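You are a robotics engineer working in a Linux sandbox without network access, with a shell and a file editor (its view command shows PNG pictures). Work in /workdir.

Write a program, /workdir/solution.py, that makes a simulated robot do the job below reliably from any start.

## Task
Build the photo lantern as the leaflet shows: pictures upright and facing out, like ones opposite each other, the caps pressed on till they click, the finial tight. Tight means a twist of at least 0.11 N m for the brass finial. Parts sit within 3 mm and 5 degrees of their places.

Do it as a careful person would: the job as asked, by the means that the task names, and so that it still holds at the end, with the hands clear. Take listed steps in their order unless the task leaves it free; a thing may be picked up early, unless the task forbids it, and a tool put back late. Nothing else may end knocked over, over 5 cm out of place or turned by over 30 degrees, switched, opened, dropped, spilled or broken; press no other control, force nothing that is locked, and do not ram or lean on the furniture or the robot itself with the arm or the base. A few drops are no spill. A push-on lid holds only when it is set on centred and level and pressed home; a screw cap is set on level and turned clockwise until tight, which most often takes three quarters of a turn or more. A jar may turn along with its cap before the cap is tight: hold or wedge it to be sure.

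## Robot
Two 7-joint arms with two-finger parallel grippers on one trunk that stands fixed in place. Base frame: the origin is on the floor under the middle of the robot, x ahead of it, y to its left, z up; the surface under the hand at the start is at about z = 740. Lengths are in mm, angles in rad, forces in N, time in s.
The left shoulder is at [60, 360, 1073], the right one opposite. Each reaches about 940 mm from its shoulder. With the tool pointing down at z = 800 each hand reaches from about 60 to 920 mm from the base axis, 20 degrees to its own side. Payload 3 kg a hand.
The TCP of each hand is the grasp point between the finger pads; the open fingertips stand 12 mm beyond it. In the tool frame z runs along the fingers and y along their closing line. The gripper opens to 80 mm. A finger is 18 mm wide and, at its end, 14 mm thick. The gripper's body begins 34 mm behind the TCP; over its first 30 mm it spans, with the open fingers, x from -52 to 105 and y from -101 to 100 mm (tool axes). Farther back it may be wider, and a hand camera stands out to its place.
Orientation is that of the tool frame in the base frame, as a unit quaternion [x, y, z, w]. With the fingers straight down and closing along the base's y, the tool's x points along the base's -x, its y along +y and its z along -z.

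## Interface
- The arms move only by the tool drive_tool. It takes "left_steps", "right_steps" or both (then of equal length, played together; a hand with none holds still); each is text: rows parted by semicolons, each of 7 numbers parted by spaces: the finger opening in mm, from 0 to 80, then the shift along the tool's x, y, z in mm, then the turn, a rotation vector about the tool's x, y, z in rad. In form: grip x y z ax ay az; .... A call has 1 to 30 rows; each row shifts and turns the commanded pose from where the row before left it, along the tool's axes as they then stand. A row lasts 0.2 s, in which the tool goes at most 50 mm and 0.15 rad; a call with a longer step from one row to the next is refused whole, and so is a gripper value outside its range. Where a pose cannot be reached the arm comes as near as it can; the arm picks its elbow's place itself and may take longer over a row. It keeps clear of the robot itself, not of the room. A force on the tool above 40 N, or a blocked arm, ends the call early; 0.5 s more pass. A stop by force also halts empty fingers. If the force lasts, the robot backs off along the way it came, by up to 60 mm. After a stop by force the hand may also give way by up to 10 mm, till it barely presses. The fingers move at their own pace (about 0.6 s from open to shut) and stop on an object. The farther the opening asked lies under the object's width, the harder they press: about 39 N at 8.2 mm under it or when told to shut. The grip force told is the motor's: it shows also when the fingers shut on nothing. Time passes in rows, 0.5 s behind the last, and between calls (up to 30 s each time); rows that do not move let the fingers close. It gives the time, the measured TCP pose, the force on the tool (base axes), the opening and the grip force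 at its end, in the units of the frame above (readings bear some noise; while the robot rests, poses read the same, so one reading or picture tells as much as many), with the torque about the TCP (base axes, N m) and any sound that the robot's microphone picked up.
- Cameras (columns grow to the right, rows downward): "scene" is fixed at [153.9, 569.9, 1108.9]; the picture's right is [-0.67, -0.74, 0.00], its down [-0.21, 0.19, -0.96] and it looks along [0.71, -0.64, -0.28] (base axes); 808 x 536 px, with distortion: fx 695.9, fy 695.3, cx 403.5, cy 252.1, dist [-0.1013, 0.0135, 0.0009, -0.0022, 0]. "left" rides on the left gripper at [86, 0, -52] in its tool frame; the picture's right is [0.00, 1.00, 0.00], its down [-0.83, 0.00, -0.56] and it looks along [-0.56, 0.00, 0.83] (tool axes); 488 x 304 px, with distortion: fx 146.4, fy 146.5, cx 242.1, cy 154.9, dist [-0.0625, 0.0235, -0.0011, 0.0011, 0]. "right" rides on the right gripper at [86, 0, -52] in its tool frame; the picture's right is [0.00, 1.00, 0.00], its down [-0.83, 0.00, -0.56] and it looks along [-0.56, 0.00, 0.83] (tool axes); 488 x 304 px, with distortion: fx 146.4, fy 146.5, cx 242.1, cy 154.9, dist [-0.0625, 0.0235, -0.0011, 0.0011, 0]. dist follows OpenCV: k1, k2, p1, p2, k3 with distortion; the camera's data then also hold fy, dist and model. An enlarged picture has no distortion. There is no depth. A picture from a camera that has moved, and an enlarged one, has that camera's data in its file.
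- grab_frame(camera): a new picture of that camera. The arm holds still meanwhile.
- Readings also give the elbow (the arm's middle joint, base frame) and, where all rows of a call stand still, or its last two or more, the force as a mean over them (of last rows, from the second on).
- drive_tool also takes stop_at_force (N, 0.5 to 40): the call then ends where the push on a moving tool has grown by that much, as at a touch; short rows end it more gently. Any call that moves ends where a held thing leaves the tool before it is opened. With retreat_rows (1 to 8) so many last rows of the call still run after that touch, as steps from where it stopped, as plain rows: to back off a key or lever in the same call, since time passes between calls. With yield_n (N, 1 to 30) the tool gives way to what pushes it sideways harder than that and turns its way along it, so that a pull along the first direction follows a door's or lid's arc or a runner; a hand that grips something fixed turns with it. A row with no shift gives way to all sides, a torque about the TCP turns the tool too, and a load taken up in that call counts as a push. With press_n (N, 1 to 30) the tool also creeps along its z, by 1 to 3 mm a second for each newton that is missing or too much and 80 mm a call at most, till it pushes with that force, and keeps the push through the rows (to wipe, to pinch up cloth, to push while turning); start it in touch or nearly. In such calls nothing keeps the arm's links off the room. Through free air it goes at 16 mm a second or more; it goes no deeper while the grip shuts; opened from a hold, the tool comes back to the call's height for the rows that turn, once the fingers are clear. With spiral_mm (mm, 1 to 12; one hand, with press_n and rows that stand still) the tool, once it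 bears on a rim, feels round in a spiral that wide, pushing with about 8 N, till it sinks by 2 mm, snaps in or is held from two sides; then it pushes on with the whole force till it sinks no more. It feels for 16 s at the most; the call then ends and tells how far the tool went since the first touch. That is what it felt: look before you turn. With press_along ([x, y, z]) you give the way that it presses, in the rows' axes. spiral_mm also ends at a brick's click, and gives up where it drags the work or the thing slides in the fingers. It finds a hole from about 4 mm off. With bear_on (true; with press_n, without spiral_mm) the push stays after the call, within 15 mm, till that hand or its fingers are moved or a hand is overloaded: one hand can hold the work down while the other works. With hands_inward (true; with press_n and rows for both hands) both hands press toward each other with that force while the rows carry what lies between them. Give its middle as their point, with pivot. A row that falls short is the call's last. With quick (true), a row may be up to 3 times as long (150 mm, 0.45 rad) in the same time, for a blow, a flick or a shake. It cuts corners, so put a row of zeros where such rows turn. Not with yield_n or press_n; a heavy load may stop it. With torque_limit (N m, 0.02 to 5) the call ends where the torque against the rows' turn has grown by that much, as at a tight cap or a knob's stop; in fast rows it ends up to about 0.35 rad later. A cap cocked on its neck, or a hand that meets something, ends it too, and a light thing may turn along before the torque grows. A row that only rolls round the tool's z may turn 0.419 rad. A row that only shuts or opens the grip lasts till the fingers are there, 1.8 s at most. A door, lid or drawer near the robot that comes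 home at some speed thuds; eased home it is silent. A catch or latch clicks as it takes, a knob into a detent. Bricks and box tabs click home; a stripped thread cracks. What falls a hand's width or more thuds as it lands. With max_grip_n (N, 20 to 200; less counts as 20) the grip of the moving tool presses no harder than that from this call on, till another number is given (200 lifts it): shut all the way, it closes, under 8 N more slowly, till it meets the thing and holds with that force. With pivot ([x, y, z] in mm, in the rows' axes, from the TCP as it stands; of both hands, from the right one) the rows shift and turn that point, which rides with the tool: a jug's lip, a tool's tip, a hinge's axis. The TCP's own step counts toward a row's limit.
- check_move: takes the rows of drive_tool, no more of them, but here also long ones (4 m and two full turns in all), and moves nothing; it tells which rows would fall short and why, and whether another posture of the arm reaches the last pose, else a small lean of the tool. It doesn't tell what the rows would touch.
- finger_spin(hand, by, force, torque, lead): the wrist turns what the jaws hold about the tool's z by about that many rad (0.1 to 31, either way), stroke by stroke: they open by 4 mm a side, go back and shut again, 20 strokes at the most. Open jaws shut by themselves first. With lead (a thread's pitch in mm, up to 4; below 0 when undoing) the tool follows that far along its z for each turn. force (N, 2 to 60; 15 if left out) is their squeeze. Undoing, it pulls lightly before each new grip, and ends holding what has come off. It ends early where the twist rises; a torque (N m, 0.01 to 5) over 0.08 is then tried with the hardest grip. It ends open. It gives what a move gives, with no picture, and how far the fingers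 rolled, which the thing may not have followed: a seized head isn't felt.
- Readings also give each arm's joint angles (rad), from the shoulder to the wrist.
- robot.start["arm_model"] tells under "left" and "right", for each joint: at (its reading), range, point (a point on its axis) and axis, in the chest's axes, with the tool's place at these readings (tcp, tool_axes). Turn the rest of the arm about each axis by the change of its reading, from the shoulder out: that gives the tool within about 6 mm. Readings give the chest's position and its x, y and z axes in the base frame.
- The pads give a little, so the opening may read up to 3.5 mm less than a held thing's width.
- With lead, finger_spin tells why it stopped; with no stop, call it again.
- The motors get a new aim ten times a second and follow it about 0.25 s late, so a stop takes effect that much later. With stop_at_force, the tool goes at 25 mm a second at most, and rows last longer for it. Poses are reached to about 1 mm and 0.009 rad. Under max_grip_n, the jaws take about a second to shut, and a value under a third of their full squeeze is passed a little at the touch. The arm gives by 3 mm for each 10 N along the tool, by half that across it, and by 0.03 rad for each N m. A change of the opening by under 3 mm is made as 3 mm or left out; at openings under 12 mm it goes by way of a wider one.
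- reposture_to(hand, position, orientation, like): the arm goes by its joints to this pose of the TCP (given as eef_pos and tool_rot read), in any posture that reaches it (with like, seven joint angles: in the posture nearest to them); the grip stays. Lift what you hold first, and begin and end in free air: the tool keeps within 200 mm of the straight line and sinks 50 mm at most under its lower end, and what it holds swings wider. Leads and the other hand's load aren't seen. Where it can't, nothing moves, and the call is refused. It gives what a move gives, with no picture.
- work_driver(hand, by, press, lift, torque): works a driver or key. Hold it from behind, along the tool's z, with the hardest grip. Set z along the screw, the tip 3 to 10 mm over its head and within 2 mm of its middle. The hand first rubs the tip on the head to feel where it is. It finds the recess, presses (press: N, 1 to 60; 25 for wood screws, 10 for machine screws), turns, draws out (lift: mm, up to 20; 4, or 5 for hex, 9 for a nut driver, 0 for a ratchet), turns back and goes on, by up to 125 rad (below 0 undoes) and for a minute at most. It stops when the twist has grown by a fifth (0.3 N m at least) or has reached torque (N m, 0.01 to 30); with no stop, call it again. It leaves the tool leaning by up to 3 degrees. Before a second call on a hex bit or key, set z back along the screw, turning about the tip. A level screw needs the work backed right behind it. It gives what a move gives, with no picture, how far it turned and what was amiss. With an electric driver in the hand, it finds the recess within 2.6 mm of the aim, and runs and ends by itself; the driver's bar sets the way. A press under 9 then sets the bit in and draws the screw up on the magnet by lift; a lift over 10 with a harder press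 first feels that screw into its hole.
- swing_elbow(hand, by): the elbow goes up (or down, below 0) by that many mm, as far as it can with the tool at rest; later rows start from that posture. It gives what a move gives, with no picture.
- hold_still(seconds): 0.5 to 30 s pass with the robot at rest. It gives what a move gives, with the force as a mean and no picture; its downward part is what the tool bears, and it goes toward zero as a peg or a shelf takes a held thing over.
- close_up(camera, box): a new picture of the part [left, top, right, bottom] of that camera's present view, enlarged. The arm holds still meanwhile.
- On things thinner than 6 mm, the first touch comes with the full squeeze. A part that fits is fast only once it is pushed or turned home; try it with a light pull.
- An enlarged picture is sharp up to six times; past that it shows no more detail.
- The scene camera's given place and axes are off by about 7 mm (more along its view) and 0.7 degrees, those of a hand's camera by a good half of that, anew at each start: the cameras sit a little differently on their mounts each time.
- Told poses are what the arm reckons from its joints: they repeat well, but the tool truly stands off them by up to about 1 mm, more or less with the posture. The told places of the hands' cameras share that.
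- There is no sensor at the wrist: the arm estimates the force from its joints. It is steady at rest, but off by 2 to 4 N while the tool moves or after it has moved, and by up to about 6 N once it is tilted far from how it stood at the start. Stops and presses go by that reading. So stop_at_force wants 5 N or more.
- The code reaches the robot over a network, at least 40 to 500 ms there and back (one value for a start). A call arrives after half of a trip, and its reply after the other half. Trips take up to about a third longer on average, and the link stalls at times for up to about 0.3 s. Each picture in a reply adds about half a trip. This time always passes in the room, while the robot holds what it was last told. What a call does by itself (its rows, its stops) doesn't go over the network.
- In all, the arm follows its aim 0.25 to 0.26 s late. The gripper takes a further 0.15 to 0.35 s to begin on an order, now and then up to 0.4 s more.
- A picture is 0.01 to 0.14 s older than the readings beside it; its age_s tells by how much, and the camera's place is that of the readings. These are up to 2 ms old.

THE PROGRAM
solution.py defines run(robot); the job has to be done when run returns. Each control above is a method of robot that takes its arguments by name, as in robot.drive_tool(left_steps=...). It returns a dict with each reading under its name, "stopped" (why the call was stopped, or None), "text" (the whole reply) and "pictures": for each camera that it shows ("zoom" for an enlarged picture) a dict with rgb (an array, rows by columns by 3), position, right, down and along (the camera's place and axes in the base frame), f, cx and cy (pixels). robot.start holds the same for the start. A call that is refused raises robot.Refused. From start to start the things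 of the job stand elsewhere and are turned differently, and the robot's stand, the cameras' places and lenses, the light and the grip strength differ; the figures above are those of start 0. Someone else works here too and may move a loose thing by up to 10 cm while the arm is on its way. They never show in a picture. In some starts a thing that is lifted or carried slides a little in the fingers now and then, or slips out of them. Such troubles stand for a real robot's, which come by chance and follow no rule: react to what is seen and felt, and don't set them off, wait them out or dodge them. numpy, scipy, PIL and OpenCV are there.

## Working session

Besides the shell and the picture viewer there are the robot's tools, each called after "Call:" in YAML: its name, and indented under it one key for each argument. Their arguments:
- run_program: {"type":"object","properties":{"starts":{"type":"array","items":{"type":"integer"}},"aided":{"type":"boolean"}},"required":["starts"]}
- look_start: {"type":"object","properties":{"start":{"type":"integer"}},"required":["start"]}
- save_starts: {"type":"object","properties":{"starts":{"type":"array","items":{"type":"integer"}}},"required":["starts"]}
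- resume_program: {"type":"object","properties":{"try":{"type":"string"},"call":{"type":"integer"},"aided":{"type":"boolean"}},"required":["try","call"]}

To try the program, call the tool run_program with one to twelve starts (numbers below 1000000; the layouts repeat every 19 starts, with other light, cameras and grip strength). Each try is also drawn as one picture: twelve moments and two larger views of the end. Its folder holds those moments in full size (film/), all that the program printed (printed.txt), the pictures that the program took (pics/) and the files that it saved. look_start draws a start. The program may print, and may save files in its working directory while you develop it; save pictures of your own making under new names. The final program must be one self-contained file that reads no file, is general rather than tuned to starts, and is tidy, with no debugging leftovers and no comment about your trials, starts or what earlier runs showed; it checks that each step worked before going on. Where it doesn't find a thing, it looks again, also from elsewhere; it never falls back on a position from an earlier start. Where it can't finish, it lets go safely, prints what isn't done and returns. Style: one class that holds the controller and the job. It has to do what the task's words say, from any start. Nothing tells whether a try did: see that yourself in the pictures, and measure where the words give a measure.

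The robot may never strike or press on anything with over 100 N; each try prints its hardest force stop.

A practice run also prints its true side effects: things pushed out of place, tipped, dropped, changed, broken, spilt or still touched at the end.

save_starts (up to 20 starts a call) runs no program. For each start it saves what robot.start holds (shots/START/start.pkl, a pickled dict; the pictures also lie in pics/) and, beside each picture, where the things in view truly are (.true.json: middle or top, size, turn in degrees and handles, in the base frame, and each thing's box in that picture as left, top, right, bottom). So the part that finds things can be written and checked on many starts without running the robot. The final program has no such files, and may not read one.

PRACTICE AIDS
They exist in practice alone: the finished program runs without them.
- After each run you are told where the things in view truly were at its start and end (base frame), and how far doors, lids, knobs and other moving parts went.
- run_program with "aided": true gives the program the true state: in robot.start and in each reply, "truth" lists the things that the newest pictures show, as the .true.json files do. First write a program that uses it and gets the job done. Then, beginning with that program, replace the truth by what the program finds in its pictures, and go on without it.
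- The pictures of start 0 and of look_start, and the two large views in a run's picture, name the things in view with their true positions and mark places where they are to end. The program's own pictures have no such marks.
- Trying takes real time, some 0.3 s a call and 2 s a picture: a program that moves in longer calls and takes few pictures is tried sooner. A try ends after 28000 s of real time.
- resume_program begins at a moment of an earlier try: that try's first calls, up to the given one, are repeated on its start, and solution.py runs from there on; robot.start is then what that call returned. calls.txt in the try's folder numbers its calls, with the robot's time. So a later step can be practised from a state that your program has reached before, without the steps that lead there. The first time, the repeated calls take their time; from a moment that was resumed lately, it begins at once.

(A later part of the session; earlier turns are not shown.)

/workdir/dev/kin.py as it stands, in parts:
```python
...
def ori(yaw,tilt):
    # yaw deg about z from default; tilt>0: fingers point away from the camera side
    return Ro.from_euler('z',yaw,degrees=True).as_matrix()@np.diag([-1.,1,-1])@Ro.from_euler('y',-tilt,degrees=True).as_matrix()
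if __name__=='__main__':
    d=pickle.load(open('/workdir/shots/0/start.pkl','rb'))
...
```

```bash
cd /workdir; cat > dev/lib.py <<'EOF'
import numpy as np, pickle, math
from scipy.spatial.transform import Rotation as Ro
from kin import Kin, ori
class Dev:
    def __init__(s,robot):
        s.r=robot;s.st=dict(robot.start);s.grip={h:min(80,s.st[h+'_width']) for h in('left','right')};s.shots={}
        s.f=open('log.txt','w')
    def log(s,*a):print(*a,file=s.f,flush=True)
    def pose(s,h):return np.array(s.st[h+'_eef_pos'],float),Ro.from_quat(s.st[h+'_tool_rot']).as_matrix()
    def call(s,name,**k):
        r=getattr(s.r,name)(**k);s.st.update(r);return r
    def go(s,h,p,R=None,grip=None,v=45,w=0.14,**k):
        if grip is not None:s.grip[h]=grip
        p0,R0=s.pose(h);R=R0 if R is None else R;p=np.array(p,float)
        rv=Ro.from_matrix(R0.T@R).as_rotvec()
        n=max(1,math.ceil(np.linalg.norm(p-p0)/v),math.ceil(np.linalg.norm(rv)/w))
        rows=[]
        for i in range(n):
            Ri=R0@Ro.from_rotvec(rv*i/n).as_matrix()
            rows.append(' '.join(f'{x:.5f}' for x in [s.grip[h],*(Ri.T@(p-p0)/n),*(rv/n)]))
        for i in range(0,n,30):
            r=s.call('drive_tool',**{h+'_steps':';'.join(rows[i:i+30])},**k)
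            if r['stopped']:break
        p1,R1=s.pose(h)
        s.log(h,'go',np.round(p,1),'err',np.round(p1-p,1),round(Ro.from_matrix(R1.T@R).magnitude(),4),'F',r[h+'_wrist_force'],'w',r[h+'_width'],r[h+'_grip_force'],'q',r[h+'_joint angles'],r['stopped'],r['t'])
        return r
    def keep(s,name,pic):
        s.shots[name]=dict(pic,state={k:v for k,v in s.st.items() if k not in('pictures','text')})
        pickle.dump(s.shots,open('shots.pkl','wb'));return pic
    def frame(s,h,name):return s.keep(name,s.r.grab_frame(camera=h)['pictures'][h])
    def zoom(s,h,box,name):return s.keep(name,s.r.close_up(camera=h,box=[int(b) for b in box])['pictures']['zoom'])
    def aim(s,h,X,name,z=5):
        p,R=s.pose(h);c=p+R@[86,0,-52];Rc=R@np.array([[0,1,0],[-.8268,0,-.5625],[-.5625,0,.8268]]).T
        v=Rc.T@(np.array(X)-c);x,y=v[:2]/v[2];r2=x*x+y*y;k=1-.0625*r2+.0235*r2*r2
        u,vv=242.1+146.4*x*k,154.9+146.5*y*k;w,hh=244/z,152/z
        u=np.clip(u,w,488-w);vv=np.clip(vv,hh,304-hh)
        return s.zoom(h,[u-w,vv-hh,u+w,vv+hh],name)
EOF
cat > dev/mont.py <<'EOF'
import pickle,sys,cv2,numpy as np,glob
def mont(ims,cols,out,scale=1):
    h=max(i.shape[0] for i in ims);w=max(i.shape[1] for i in ims)
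    rows=-(-len(ims)//cols);M=np.zeros((rows*h,cols*w,3),np.uint8)
    for k,i in enumerate(ims):M[k//cols*h:k//cols*h+i.shape[0],k%cols*w:k%cols*w+i.shape[1]]=i
    if scale!=1:M=cv2.resize(M,None,fx=scale,fy=scale,interpolation=cv2.INTER_CUBIC if scale>1 else cv2.INTER_AREA)
    cv2.imwrite(out,M)
if __name__=='__main__':
    d=sys.argv[1];S=pickle.load(open(glob.glob(f'/workdir/runs/{d}*/shots.pkl')[0],'rb'));cols=int(sys.argv[2]);sc=float(sys.argv[3])
    ims=[]
    for n in S:
        if len(sys.argv)>4 and not any(n.startswith(a) for a in sys.argv[4:]):continue
        i=S[n]['rgb'][:,:,::-1].copy();cv2.putText(i,n,(3,14),0,.5,(0,255,255),1);ims.append(i)
    mont(ims,cols,'/tmp/a.png',sc)
EOF
cat > solution.py <<'EOF'
import sys; sys.path.insert(0,'/workdir/dev')
from lib import *
def run(robot):
    d=Dev(robot);h='right'
    d.go('left',[450,330,1090])
    d.go(h,[760,-317,860],ori(0,0));d.frame(h,'frame_w');d.aim(h,[718,-317,752],'frame',2)
    d.go(h,[740,-317,800],ori(0,0));d.aim(h,[718,-317,752],'frame2',1.3)
    d.go(h,[640,-317,860],ori(0,0));d.go(h,[620,-317,850],ori(0,30));d.aim(h,[718,-317,752],'frame3',3)
    d.go(h,[755,-146,880],ori(0,0));d.aim(h,[755,-146,760],'roof',3);d.aim(h,[665,-130,750],'finial',6)
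    d.go(h,[865,-260,900],ori(0,15));d.frame(h,'post_w');d.aim(h,[876,-260,844],'posttop',6);d.aim(h,[876,-260,760],'postbot',6)
    d.go(h,[755,-146,950],ori(0,0))
    d.go(h,[755,23,920],ori(0,5));d.frame(h,'base_w');d.aim(h,[760,23,790],'base',2);d.aim(h,[760,23,760],'ring',6);d.aim(h,[712,-20,760],'pocket',6)
    d.go(h,[600,-200,1000],ori(0,0))
    for g in (80,40,0):
        d.go(h,[600,-200,1000],grip=g);d.go(h,[600,-200,1000]);d.frame(h,f'fing_w{g}');d.aim(h,[600,-200+g/2,1000],f'fing{g}',4)
    d.zoom('scene',[500,0,808,205],'sc_hand')
    d.go(h,[650,-200,950],ori(-45,0),grip=80);d.frame('scene','sc_hand2')
    d.go(h,[650,-200,950],ori(45,0),grip=80);d.frame('scene','sc_hand3')
EOF
```

```text
(no output)
```

Call:
run_program:
  starts: [0]

```text
start 0: the program ran to its end; ended at 29 s after 40 calls; force stops 0; side effects: none; picture: runs/004_start0/film.png
truly, at the start (base frame, mm): lantern base middle [760.0, 23.0, 804.0], turned -94.0 degrees; battery tea light middle [678.0, 147.0, 760.0], turned -170.0 degrees; diffuser tube middle [638.0, 288.0, 775.0], turned -160.0 degrees; top frame middle [718.0, -317.0, 752.0], turned -74.0 degrees; lantern roof middle [755.0, -146.0, 766.0], turned -112.0 degrees; corner post middle [868.0, -92.0, 798.0], turned -87.0 degrees; dog picture pane middle [747.0, 311.0, 791.0], turned -89.0 degrees; corner post middle [871.0, -148.0, 798.0], turned -87.0 degrees; hills picture pane middle [749.0, 199.0, 791.0], turned -89.0 degrees; corner post middle [873.0, -204.0, 798.0], turned -87.0 degrees; dog picture pane middle [839.0, 200.0, 791.0], turned -89.0 degrees; corner post middle [876.0, -260.0, 798.0], turned -87.0 degrees; hills picture pane middle [837.0, 312.0, 791.0], turned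 -89.0 degrees; push cap middle [650.0, 65.0, 747.0], turned 170.0 degrees; push cap middle [603.0, 85.0, 747.0], turned 170.0 degrees; push cap middle [641.0, -40.0, 747.0], turned 147.0 degrees
truly, at the end (base frame, mm): lantern base middle [760.0, 23.0, 804.0], turned -94.0 degrees; battery tea light middle [678.0, 147.0, 760.0], turned -170.0 degrees; diffuser tube middle [638.0, 288.0, 775.0], turned -160.0 degrees; top frame middle [718.0, -317.0, 752.0], turned -74.0 degrees; lantern roof middle [755.0, -146.0, 766.0], turned -112.0 degrees; corner post middle [868.0, -92.0, 798.0], turned -87.0 degrees; dog picture pane middle [747.0, 311.0, 791.0], turned -89.0 degrees; corner post middle [871.0, -148.0, 798.0], turned -87.0 degrees; hills picture pane middle [749.0, 199.0, 791.0], turned -89.0 degrees; corner post middle [873.0, -204.0, 798.0], turned -87.0 degrees; dog picture pane middle [839.0, 200.0, 791.0], turned -89.0 degrees; corner post middle [876.0, -260.0, 798.0], turned -87.0 degrees; hills picture pane middle [837.0, 312.0, 791.0], turned -89.0 degrees; push cap middle [650.0, 65.0, 747.0], turned 170.0 degrees; push cap middle [603.0, 85.0, 747.0], turned 170.0 degrees; push cap middle [641.0, -40.0, 747.0], turned 147.0 degrees
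```

```bash
cd /workdir; cat runs/004*/log.txt | cut -c1-200; python3 dev/mont.py 004 4 1 fr ro fin po ba ri
```

```text
left go [ 450.  330. 1090.] err [-0.1  0.2  0.1] 0.0028 F [0.1, -0.8, 0.1] w 80.1 0.1 q [0.101, -0.499, -0.024, 2.52, -0.01, 1.119, 0.086] None 1.3
right go [ 760. -317.  860.] err [ 0.5 -1.   0.8] 0.0045 F [-0.4, -1.2, 0.5] w 80.1 0.0 q [0.054, 0.719, 0.005, 1.566, -0.003, 0.86, 0.061] None 3.3
right go [ 740. -317.  800.] err [ 0.4  0.9 -0.4] 0.002 F [-2.2, 0.2, 0.8] w 80.1 0.0 q [0.059, 0.771, 0.005, 1.655, -0.005, 0.714, 0.068] None 4.5
right go [ 640. -317.  860.] err [-0.7 -0.7 -1.3] 0.004 F [-1.2, -1.6, -1.4] w 80.1 0.0 q [0.066, 0.408, 0.007, 2.112, -0.005, 0.616, 0.077] None 5.8
right go [ 620. -317.  850.] err [0.  0.4 1.6] 0.0057 F [-0.1, 1.7, 0.9] w 80.1 0.1 q [0.271, 0.398, -0.201, 2.468, -0.094, -0.236, 0.208] None 7.2
right go [ 755. -146.  880.] err [-0.4  0.  -1.2] 0.0085 F [-0.9, -2.1, 1.3] w 80.1 0.1 q [0.33, 0.773, -0.038, 1.415, 0.03, 0.962, 0.283] None 8.9
right go [ 865. -260.  900.] err [0.3 0.9 1.2] 0.0103 F [-0.6, 0.2, 2.1] w 80.1 0.1 q [0.173, 0.911, -0.065, 1.196, 0.028, 0.771, 0.113] None 10.5
right go [ 755. -146.  950.] err [ 1.  -0.1  0.1] 0.013 F [-1.6, 0.1, 1.1] w 80.1 0.1 q [0.328, 0.675, -0.038, 1.396, 0.023, 1.063, 0.293] None 12.2
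right go [755.  23. 920.] err [-2.1  0.6 -0.2] 0.0112 F [-0.5, 1.0, 0.4] w 80.1 0.0 q [0.522, 0.939, -0.017, 1.03, -0.026, 1.103, 0.518] None 13.7
right go [ 600. -200. 1000.] err [ 0.9  0.7 -0.7] 0.0049 F [-0.6, -0.8, -0.8] w 80.1 0.1 q [0.346, 0.127, -0.059, 2.103, 0.01, 0.909, 0.284] None 16.9
right go [ 600. -200. 1000.] err [-0.5 -0.9  0.2] 0.0 F [-0.6, -0.7, -1.3] w 80.1 0.1 q [0.346, 0.12, -0.059, 2.108, 0.01, 0.909, 0.283] None 18.5
right go [ 600. -200. 1000.] err [-0.7  0.7  0.2] 0.0 F [-0.6, -0.4, -1.3] w 80.1 0.1 q [0.346, 0.122, -0.058, 2.107, 0.01, 0.911, 0.284] None 19.2
right go [ 600. -200. 1000.] err [0.1 0.1 0. ] 0.0 F [-0.6, -0.5, -1.3] w 40.0 0.0 q [0.346, 0.124, -0.059, 2.105, 0.01, 0.911, 0.283] None 20.8
right go [ 600. -200. 1000.] err [0.1 0.1 0. ] 0.0 F [-0.6, -0.5, -1.3] w 40.0 0.0 q [0.346, 0.124, -0.059, 2.105, 0.01, 0.911, 0.283] None 21.5
right go [ 600. -200. 1000.] err [0.1 0.1 0. ] 0.0 F [-0.6, -0.5, -1.3] w 0.0 29.8 q [0.346, 0.124, -0.059, 2.105, 0.01, 0.911, 0.283] None 23.0
right go [ 600. -200. 1000.] err [0.1 0.1 0. ] 0.0 F [-0.6, -0.5, -1.3] w 0.0 29.7 q [0.346, 0.124, -0.059, 2.105, 0.01, 0.911, 0.283] None 23.7
right go [ 650. -200.  950.] err [-0.3 -0.5  0.8] 0.0047 F [-1.3, 0.0, 0.9] w 79.8 0.1 q [0.387, 0.328, -0.131, 1.957, 0.052, 0.864, 1.014] None 25.9
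right go [ 650. -200.  950.] err [-0.1 -0.8 -0.9] 0.0021 F [-0.2, -2.0, -0.4] w 79.8 0.0 q [0.183, 0.326, 0.084, 1.963, -0.035, 0.852, -0.499] None 29.0
```

View /tmp/a.png

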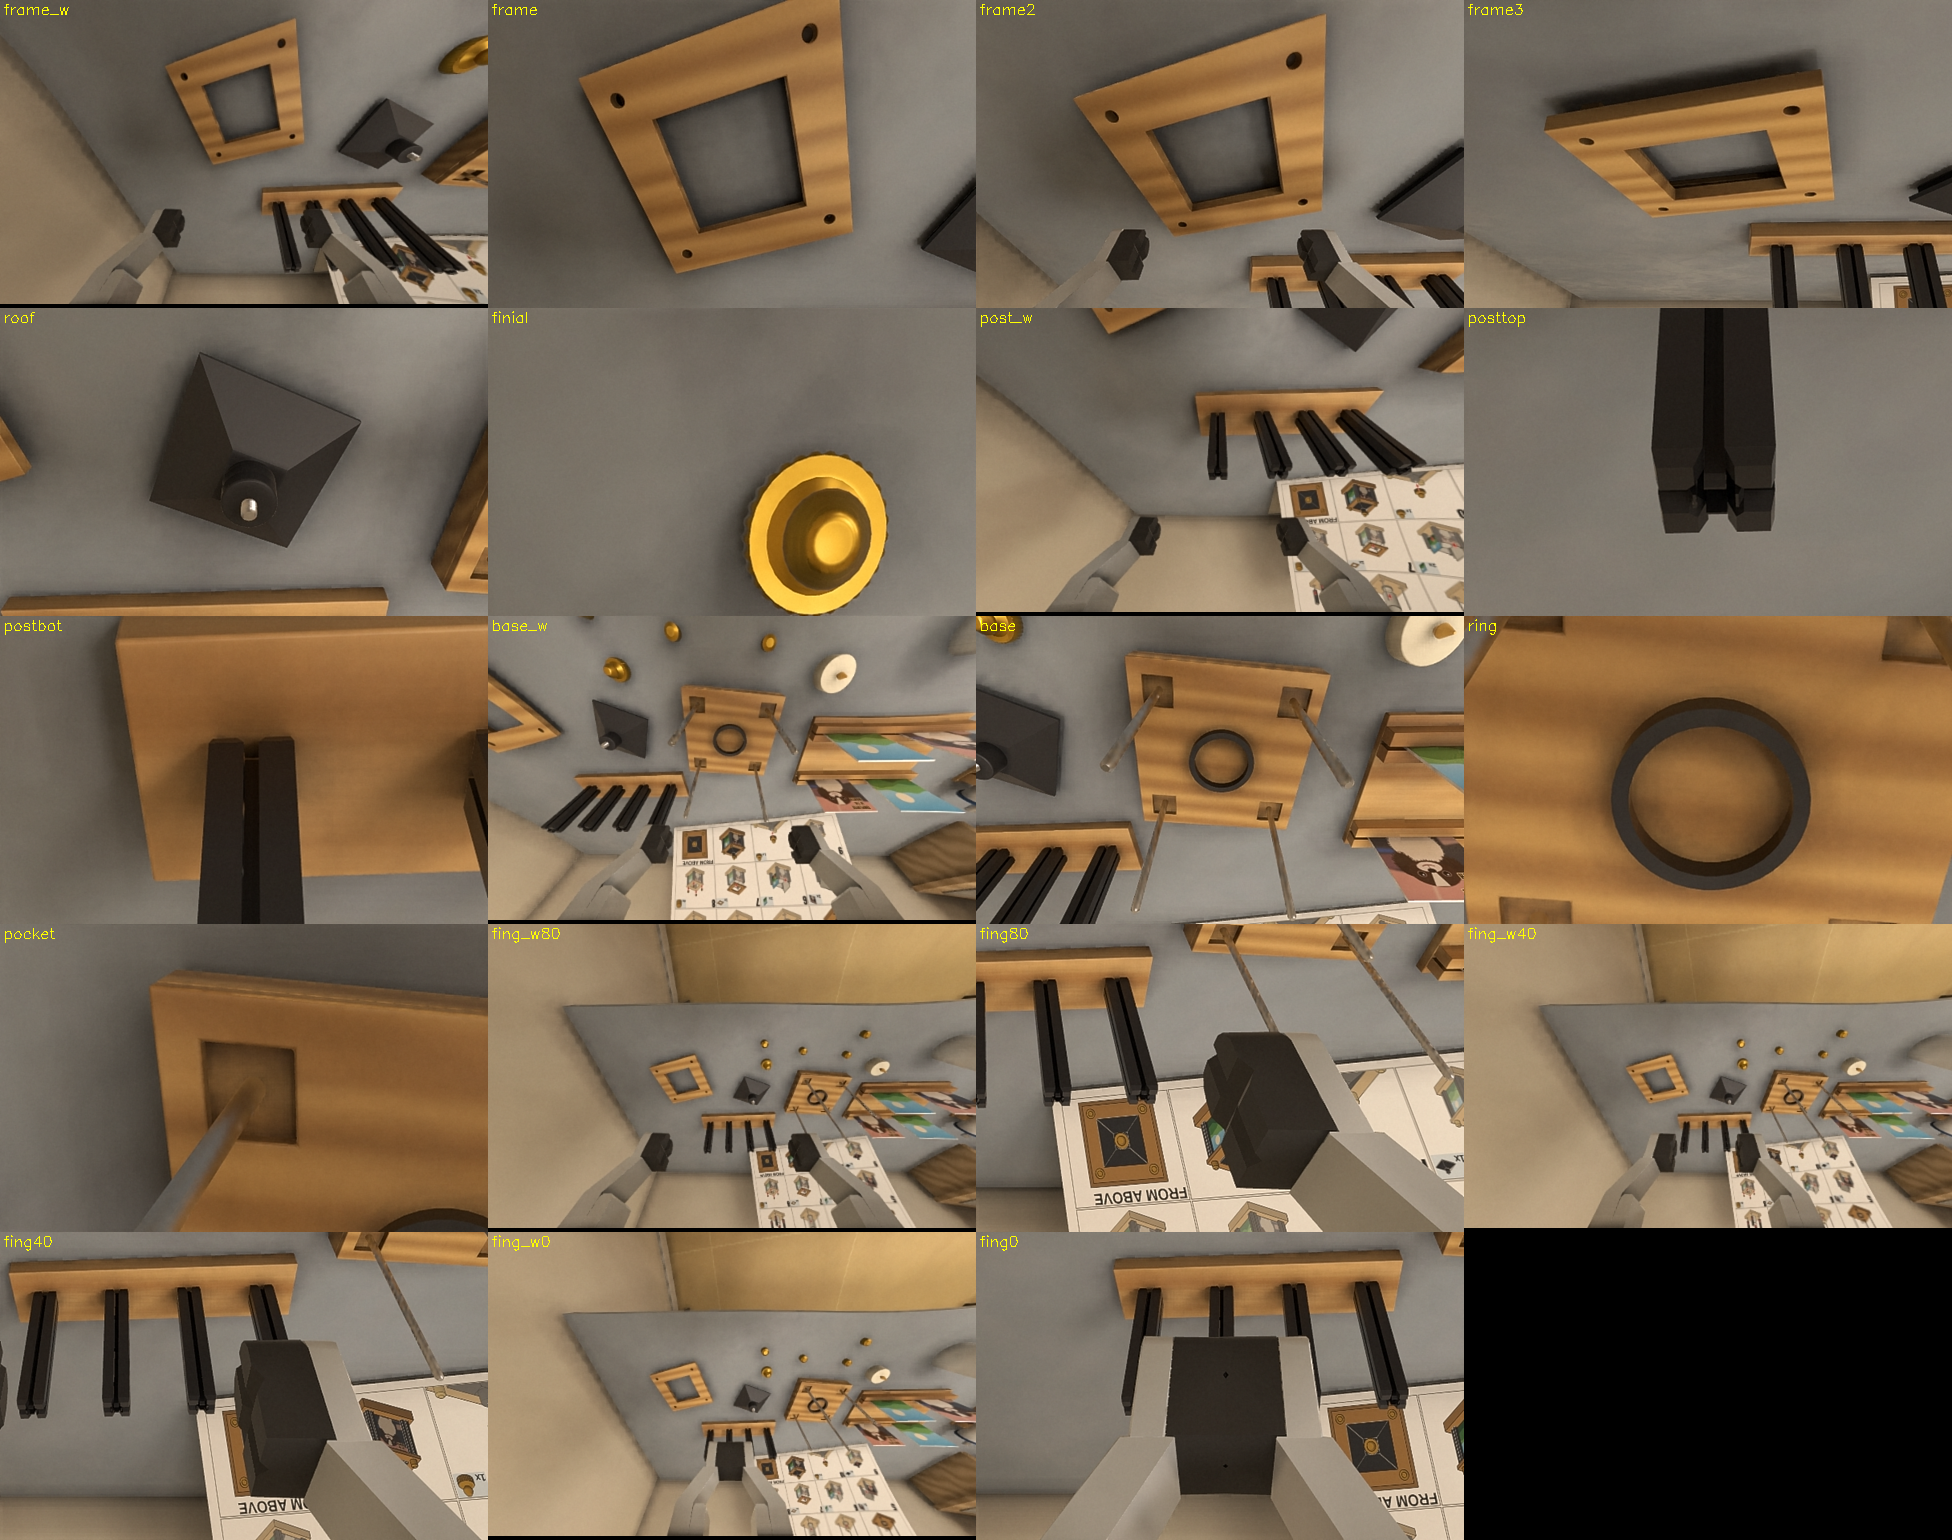

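```bash
cd /workdir; cat > solution.py <<'EOF'
import sys; sys.path.insert(0,'/workdir/dev')
from lib import *
def run(robot):
    d=Dev(robot);h='right'
    d.go('left',[450,330,1090])
    d.go(h,[740,-50,950],ori(0,0))
    def step(v,n=1,extra=0,**k):
        p0,R0=d.pose(h)
        r=d.call('drive_tool',right_steps=';'.join([' '.join(map(str,[80,*(np.array(v)/n)]))]*n+['80 0 0 0 0 0 0']*extra),**k)
        p1,R1=d.pose(h)
        d.log(v,n,extra,'->',np.round(R0.T@(p1-p0),1),np.round(Ro.from_matrix(R0.T@R1).as_rotvec(),3),p1,r['right_wrist_force'])
    z=[0]*6
    step(z);step(z)
    d.call('hold_still',seconds=1);d.log(d.pose(h)[0])
    for i in range(5):step([.3,0,0,0,0,0])
    for i in range(5):step([-.3,0,0,0,0,0])
    for i in range(4):step([0,.5,0,0,0,0])
    for i in range(4):step([0,-.5,0,0,0,0])
    for i in range(3):step([0,0,10,0,0,0],2)
    step([0,0,-30,0,0,0],1,3)
    step([0,0,30,0,0,0],10,0)
    step([0,0,-30,0,0,0],10,0)
    for i in range(3):step([0,0,0,0.005,0,0])
    for i in range(3):step([0,0,0,0,0.005,0])
    for i in range(3):step([0,0,0,0,0,0.005])
    d.go(h,[600,-200,1000],ori(0,0))
    c=np.array(robot.start['pictures']['scene']['position'])
    d.go('left',[560,200,960],ori(48-90,0));d.zoom('scene',[200,0,700,400],'h1')
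    d.go('left',[560,200,960],ori(48,0));d.zoom('scene',[200,0,700,400],'h2')
EOF
```

```text
(no output)
```

Call:
run_program:
  starts: [0]

```text
start 0: the program ran to its end; ended at 44 s after 43 calls; force stops 0; side effects: none; picture: runs/005_start0/film.png
truly, at the start (base frame, mm): lantern base middle [760.0, 23.0, 804.0], turned -94.0 degrees; battery tea light middle [678.0, 147.0, 760.0], turned -170.0 degrees; diffuser tube middle [638.0, 288.0, 775.0], turned -160.0 degrees; top frame middle [718.0, -317.0, 752.0], turned -74.0 degrees; lantern roof middle [755.0, -146.0, 766.0], turned -112.0 degrees; corner post middle [868.0, -92.0, 798.0], turned -87.0 degrees; dog picture pane middle [747.0, 311.0, 791.0], turned -89.0 degrees; corner post middle [871.0, -148.0, 798.0], turned -87.0 degrees; hills picture pane middle [749.0, 199.0, 791.0], turned -89.0 degrees; corner post middle [873.0, -204.0, 798.0], turned -87.0 degrees; dog picture pane middle [839.0, 200.0, 791.0], turned -89.0 degrees; corner post middle [876.0, -260.0, 798.0], turned -87.0 degrees; hills picture pane middle [837.0, 312.0, 791.0], turned -89.0 degrees; push cap middle [650.0, 65.0, 747.0], turned 170.0 degrees; push cap middle [603.0, 85.0, 747.0], turned 170.0 degrees; push cap middle [641.0, -40.0, 747.0], turned 147.0 degrees
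truly, at the end (base frame, mm): lantern base middle [760.0, 23.0, 804.0], turned -94.0 degrees; battery tea light middle [678.0, 147.0, 760.0], turned -170.0 degrees; diffuser tube middle [638.0, 288.0, 775.0], turned -160.0 degrees; top frame middle [718.0, -317.0, 752.0], turned -74.0 degrees; lantern roof middle [755.0, -146.0, 766.0], turned -112.0 degrees; corner post middle [868.0, -92.0, 798.0], turned -87.0 degrees; dog picture pane middle [747.0, 311.0, 791.0], turned -89.0 degrees; corner post middle [871.0, -148.0, 798.0], turned -87.0 degrees; hills picture pane middle [749.0, 199.0, 791.0], turned -89.0 degrees; corner post middle [873.0, -204.0, 798.0], turned -87.0 degrees; dog picture pane middle [839.0, 200.0, 791.0], turned -89.0 degrees; corner post middle [876.0, -260.0, 798.0], turned -87.0 degrees; hills picture pane middle [837.0, 312.0, 791.0], turned -89.0 degrees; push cap middle [650.0, 65.0, 747.0], turned 170.0 degrees; push cap middle [603.0, 85.0, 747.0], turned 170.0 degrees; push cap middle [641.0, -40.0, 747.0], turned 147.0 degrees
```

```bash
cd /workdir; cat runs/005*/log.txt | cut -c1-130; python3 dev/mont.py 005 2 1
```

```text
left go [ 450.  330. 1090.] err [-0.1  0.2  0.1] 0.0028 F [0.1, -0.8, 0.1] w 80.1 0.1 q [0.101, -0.499, -0.024, 2.52, -0.01, 1.119
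right go [740. -50. 950.] err [ 0.3 -0.7  0.6] 0.0028 F [-1.7, -0.8, 0.2] w 80.1 0.1 q [0.347, 0.763, 0.117, 1.248, -0.089, 1.14, 
[0, 0, 0, 0, 0, 0] 1 0 -> [-0.  -0.5  0.5] [-0.002 -0.002  0.   ] [740.3 -51.2 950.1] [-1.0, -0.9, -0.6]
[0, 0, 0, 0, 0, 0] 1 0 -> [ 0.   0.  -0.1] [0. 0. 0.] [740.3 -51.2 950.2] [-1.0, -0.9, -0.7]
[740.3 -51.2 950.1]
[0.3, 0, 0, 0, 0, 0] 1 0 -> [0. 0. 0.] [0. 0. 0.] [740.3 -51.2 950.1] [-1.1, -0.9, -0.6]
[0.3, 0, 0, 0, 0, 0] 1 0 -> [0. 0. 0.] [0. 0. 0.] [740.3 -51.2 950.1] [-1.1, -0.8, -0.7]
[0.3, 0, 0, 0, 0, 0] 1 0 -> [0.6 0.6 0.1] [0. 0. 0.] [739.7 -50.6 950. ] [-0.8, -1.0, -0.4]
[0.3, 0, 0, 0, 0, 0] 1 0 -> [ 0.  -0.1  0. ] [0. 0. 0.] [739.7 -50.7 950. ] [-0.8, -0.9, -0.5]
[0.3, 0, 0, 0, 0, 0] 1 0 -> [0. 0. 0.] [0. 0. 0.] [739.7 -50.7 950. ] [-0.8, -1.0, -0.4]
[-0.3, 0, 0, 0, 0, 0] 1 0 -> [0. 0. 0.] [0. 0. 0.] [739.7 -50.7 950. ] [-0.8, -1.0, -0.5]
[-0.3, 0, 0, 0, 0, 0] 1 0 -> [0. 0. 0.] [0. 0. 0.] [739.7 -50.7 950. ] [-0.8, -1.0, -0.5]
[-0.3, 0, 0, 0, 0, 0] 1 0 -> [0. 0. 0.] [0. 0. 0.] [739.7 -50.7 950. ] [-0.8, -1.0, -0.5]
[-0.3, 0, 0, 0, 0, 0] 1 0 -> [-0.5 -0.5 -0.1] [0. 0. 0.] [740.2 -51.2 950.1] [-0.9, -0.9, -0.6]
[-0.3, 0, 0, 0, 0, 0] 1 0 -> [0.  0.1 0. ] [0. 0. 0.] [740.2 -51.1 950.1] [-0.8, -0.9, -0.6]
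[0, 0.5, 0, 0, 0, 0] 1 0 -> [-0.9  0.7  0.1] [0. 0. 0.] [741.1 -50.4 950. ] [-1.2, -1.0, -0.8]
[0, 0.5, 0, 0, 0, 0] 1 0 -> [0.9 0.8 0.2] [0. 0. 0.] [740.2 -49.6 949.8] [-1.1, -1.2, -0.9]
[0, 0.5, 0, 0, 0, 0] 1 0 -> [-0.1 -0.1  0. ] [0. 0. 0.] [740.3 -49.7 949.8] [-1.1, -1.2, -0.9]
[0, 0.5, 0, 0, 0, 0] 1 0 -> [-0.6  0.8 -0.2] [0. 0. 0.] [740.9 -48.9 950. ] [-1.1, -1.5, -0.9]
[0, -0.5, 0, 0, 0, 0] 1 0 -> [ 0.  -0.1  0. ] [0. 0. 0.] [740.9 -49.  950. ] [-1.1, -1.6, -0.9]
[0, -0.5, 0, 0, 0, 0] 1 0 -> [ 0.6 -0.7  0. ] [0. 0. 0.] [740.3 -49.7 950. ] [-1.0, -1.1, -1.1]
[0, -0.5, 0, 0, 0, 0] 1 0 -> [-0.7 -0.6  0. ] [0. 0. 0.] [741.  -50.3 950. ] [-1.3, -1.0, -0.7]
[0, -0.5, 0, 0, 0, 0] 1 0 -> [0.  0.  0.1] [0. 0. 0.] [741.  -50.3 949.9] [-1.3, -1.0, -0.6]
[0, 0, 10, 0, 0, 0] 2 0 -> [ 0.4 -0.6  9.9] [0. 0. 0.] [740.6 -50.9 940. ] [-1.2, -1.6, -0.1]
[0, 0, 10, 0, 0, 0] 2 0 -> [ 0.   0.  10.7] [0. 0. 0.] [740.6 -50.9 929.3] [-2.5, -1.5, 0.3]
[0, 0, 10, 0, 0, 0] 2 0 -> [0.2 0.  9.3] [0. 0. 0.] [740.4 -50.9 920. ] [-2.0, -0.8, 0.8]
[0, 0, -30, 0, 0, 0] 1 3 -> [ -0.1  -0.3 -29.9] [0. 0. 0.] [740.5 -51.2 949.9] [-1.1, -0.6, 1.3]
[0, 0, 30, 0, 0, 0] 10 0 -> [ 0.1  0.4 29.7] [0. 0. 0.] [740.4 -50.8 920.2] [-0.3, -0.3, 1.3]
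[0, 0, -30, 0, 0, 0] 10 0 -> [ -0.1   0.5 -29.8] [0. 0. 0.] [740.5 -50.3 950. ] [0.4, -1.4, -0.2]
[0, 0, 0, 0.005, 0, 0] 1 0 -> [-0.2  0.   0. ] [0. 0. 0.] [740.7 -50.3 950. ] [0.4, -1.3, -0.2]
[0, 0, 0, 0.005, 0, 0] 1 0 -> [ 0.  -0.1  0. ] [0.012 0.    0.   ] [740.7 -50.4 950. ] [-0.3, -1.2, -0.7]
[0, 0, 0, 0.005, 0, 0] 1 0 -> [ 0.  -0.1  0. ] [0. 0. 0.] [740.7 -50.5 950. ] [-0.4, -1.2, -0.7]
[0, 0, 0, 0, 0.005, 0] 1 0 -> [-0.2  0.1 -0.4] [ 0.006  0.004 -0.   ] [740.9 -50.4 950.4] [0.1, -1.5, -0.5]
[0, 0, 0, 0, 0.005, 0] 1 0 -> [0.2 0.  0.5] [-0.006  0.008 -0.   ] [740.7 -50.4 949.9] [-0.4, -1.0, 0.1]
[0, 0, 0, 0, 0.005, 0] 1 0 -> [-0.2 -0.  -0.2] [ 0.    -0.002  0.   ] [740.9 -50.4 950.1] [-0.4, -1.0, 0.0]
[0, 0, 0, 0, 0, 0.005] 1 0 -> [0. 0. 0.] [0. 0. 0.] [740.9 -50.4 950.1] [-0.5, -1.0, 0.1]
[0, 0, 0, 0, 0, 0.005] 1 0 -> [0. 0. 0.] [-0.     0.     0.008] [740.9 -50.4 950.1] [-0.1, -0.8, 0.0]
[0, 0, 0, 0, 0, 0.005] 1 0 -> [-0.  -0.1  0. ] [-0.    0.    0.01] [740.9 -50.5 950.1] [-0.1, -0.9, 0.1]
right go [ 600. -200. 1000.] err [1.2 0.2 0.7] 0.0085 F [-0.8, 0.1, -1.9] w 80.1 0.1 q [0.195, 0.129, 0.096, 2.094, -0.019, 0.925,
left go [560. 200. 960.] err [ 0.4 -0.5 -0.2] 0.0065 F [0.2, -0.4, -0.1] w 80.1 0.1 q [0.271, 0.086, 0.04, 2.272, -0.009, 0.789, -
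left go [560. 200. 960.] err [ 0.   0.3 -0.6] 0.0053 F [-2.1, 1.1, -1.2] w 80.1 0.1 q [0.325, 0.08, -0.016, 2.283, 0.003, 0.775, 1
```

View /tmp/a.png

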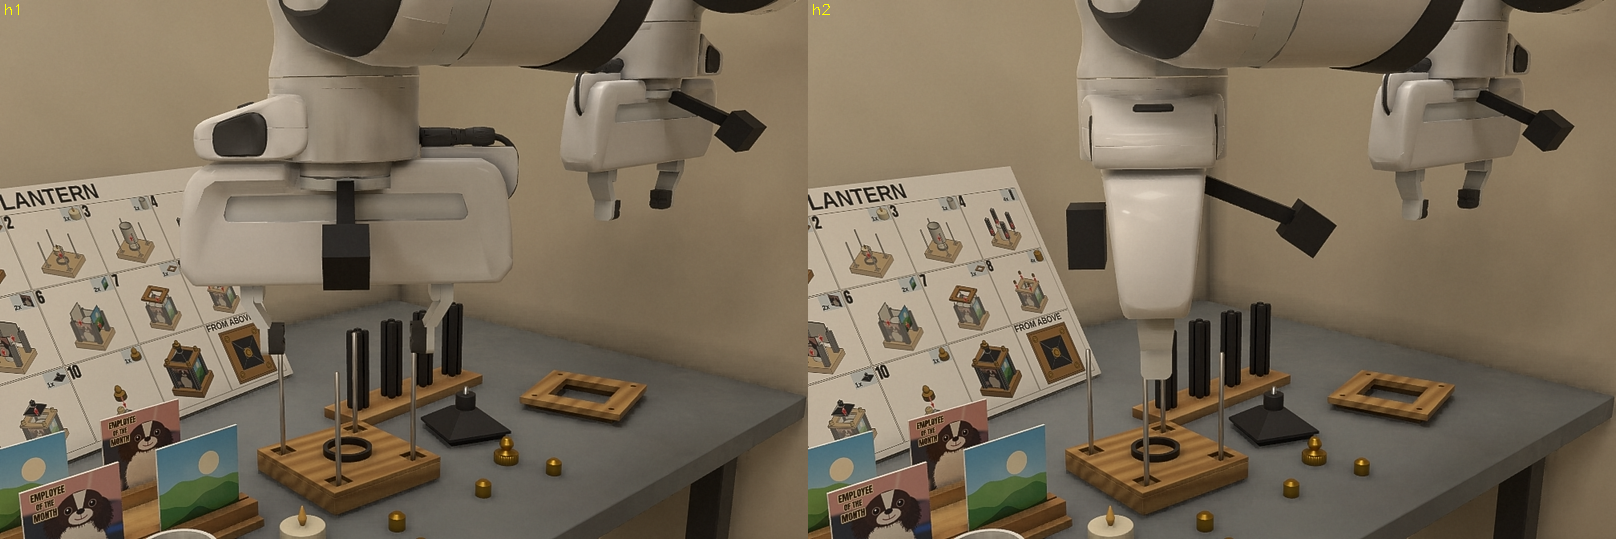

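```bash
cd /workdir; cat > solution.py <<'EOF'
import sys; sys.path.insert(0,'/workdir/dev')
from lib import *
def run(robot):
    d=Dev(robot)
    B=np.array([760,23,760.])
    def tiles(h,tag):
        d.call('hold_still',seconds=.5)
        d.aim(h,B+[0,0,30],f'{h[0]}base{tag}',1.8)
        for i,(a,b) in enumerate([(1,1),(1,-1),(-1,1),(-1,-1)]):
            d.aim(h,B+[a*35,b*35,0],f'{h[0]}base{tag}_{i}',4)
            d.aim(h,B+[a*46,b*46,100],f'{h[0]}base{tag}_r{i}',4)
    def fingers(h):
        p,R=d.pose(h)
        for g in (80,40,0):
            d.go(h,p,R,grip=g);d.call('hold_still',seconds=.5);p1,R1=d.pose(h)
            for s in ((1,-1) if g else (0,)):d.aim(h,p1+R1@[0,s*(g/2+5),-3],f'{h[0]}fing{g}_{s}',5.5)
        d.go(h,p,R,grip=80)
    def look(h,p,R,*a):
        d.go(h,p,R);d.call('hold_still',seconds=.5)
        for X,n,z in a:d.aim(h,X,n,z)
    d.go('left',[350,330,1150])
    h='right'
    for t,(p,y,tl) in enumerate([([720,10,920],0,0),([740,-40,930],70,5),([690,40,930],-40,10),([660,0,900],0,25)]):
        d.go(h,p,ori(y,tl));tiles(h,t)
    d.go(h,[680,-250,950],ori(0,0));d.go(h,[660,-420,880],ori(0,-20));fingers(h)
    look(h,[730,-317,840],ori(0,0),([718,-317,752],'frame0',1.7))
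    look(h,[670,-317,840],ori(0,20),([718,-317,752],'frame1',2.5))
    look(h,[718,-300,850],ori(70,10),([718,-317,752],'frame2',2))
    look(h,[700,-146,850],ori(0,10),([755,-146,760],'roof0',3.5),([672,-118,750],'finial0',4),([641,-40,747],'cap0',5))
    look(h,[755,-150,900],ori(0,0),([755,-146,760],'roof1',4),([672,-118,750],'finial1',5))
    look(h,[740,-160,900],ori(80,10),([755,-146,760],'roof2',4),([672,-118,750],'finial2',4))
    look(h,[630,-118,830],ori(0,25),([755,-146,760],'roof3',5),([672,-118,750],'finial3',6),([641,-40,747],'cap1',6))
    look(h,[830,-204,890],ori(0,15),([873,-204,835],'post0',6),([873,-204,765],'post1',6),([873,-204,800],'post2',2))
    look(h,[800,-290,890],ori(50,20),([876,-260,835],'post3',6),([876,-260,765],'post4',6))
    look(h,[860,-260,920],ori(0,10))
    d.go(h,[600,-300,1000],ori(0,0));d.go(h,[400,-330,1100],ori(0,0))
    h='left'
    for t,(p,y,tl) in enumerate([([720,30,920],0,0),([740,80,930],-70,5),([690,0,930],40,10),([660,40,900],0,25)]):
        d.go(h,p,ori(y,tl));tiles(h,t)
    look(h,[670,147,850],ori(0,10),([678,147,760],'light0',4),([749,199,790],'pane0',2))
    look(h,[620,147,830],ori(0,25),([678,147,760],'light1',5))
    look(h,[630,288,890],ori(0,10),([638,288,780],'tube0',3),([747,311,790],'pane1',3))
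    look(h,[730,260,890],ori(0,5),([747,260,790],'pane2',1.3),([838,260,790],'pane3',2.2))
    look(h,[747,320,890],ori(-90,5),([747,311,790],'pane4',2.5),([638,288,780],'tube1',3))
    d.go(h,[620,400,900],ori(0,-20));fingers(h)
    d.go('left',[350,330,1150],ori(0,0))
    for i,b in enumerate(([335,240,490,390],[335,320,420,390],[405,320,490,390],[335,240,490,320],[400,210,510,310],[460,270,580,360],[530,260,650,330])):d.zoom('scene',b,f'scene{i}')
EOF
```

```text
(no output)
```

Call:
run_program:
  starts: [0]

```text
start 0: the program ran to its end; ended at 125 s after 183 calls; force stops 0; side effects: none; picture: runs/006_start0/film.png
truly, at the start (base frame, mm): lantern base middle [760.0, 23.0, 804.0], turned -94.0 degrees; battery tea light middle [678.0, 147.0, 760.0], turned -170.0 degrees; diffuser tube middle [638.0, 288.0, 775.0], turned -160.0 degrees; top frame middle [718.0, -317.0, 752.0], turned -74.0 degrees; lantern roof middle [755.0, -146.0, 766.0], turned -112.0 degrees; corner post middle [868.0, -92.0, 798.0], turned -87.0 degrees; dog picture pane middle [747.0, 311.0, 791.0], turned -89.0 degrees; corner post middle [871.0, -148.0, 798.0], turned -87.0 degrees; hills picture pane middle [749.0, 199.0, 791.0], turned -89.0 degrees; corner post middle [873.0, -204.0, 798.0], turned -87.0 degrees; dog picture pane middle [839.0, 200.0, 791.0], turned -89.0 degrees; corner post middle [876.0, -260.0, 798.0], turned -87.0 degrees; hills picture pane middle [837.0, 312.0, 791.0], turned -89.0 degrees; push cap middle [650.0, 65.0, 747.0], turned 170.0 degrees; push cap middle [603.0, 85.0, 747.0], turned 170.0 degrees; push cap middle [641.0, -40.0, 747.0], turned 147.0 degrees
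truly, at the end (base frame, mm): lantern base middle [760.0, 23.0, 804.0], turned -94.0 degrees; battery tea light middle [678.0, 147.0, 760.0], turned -170.0 degrees; diffuser tube middle [638.0, 288.0, 775.0], turned -160.0 degrees; top frame middle [718.0, -317.0, 752.0], turned -74.0 degrees; lantern roof middle [755.0, -146.0, 766.0], turned -112.0 degrees; corner post middle [868.0, -92.0, 798.0], turned -87.0 degrees; dog picture pane middle [747.0, 311.0, 791.0], turned -89.0 degrees; corner post middle [871.0, -148.0, 798.0], turned -87.0 degrees; hills picture pane middle [749.0, 199.0, 791.0], turned -89.0 degrees; corner post middle [873.0, -204.0, 798.0], turned -87.0 degrees; dog picture pane middle [839.0, 200.0, 791.0], turned -89.0 degrees; corner post middle [876.0, -260.0, 798.0], turned -87.0 degrees; hills picture pane middle [837.0, 312.0, 791.0], turned -89.0 degrees; push cap middle [650.0, 65.0, 747.0], turned 170.0 degrees; push cap middle [603.0, 85.0, 747.0], turned 170.0 degrees; push cap middle [641.0, -40.0, 747.0], turned 147.0 degrees
```

```bash
cd /workdir; cut -c1-70 runs/006*/log.txt | awk '{print}' | grep -v "err \[[ -]*[01]\.[0-9 ]* *-\?[01]\.[0-9 ]* *-\?[01]\." ; python3 dev/mont.py 006 4 1 roof finial cap post3 post4 light tube pane0 pane4 rfing80_1 rfing0
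```

```text
right go [ 830. -204.  890.] err [-1.  -2.1  1. ] 0.0061 F [-1.5, -1.8
```

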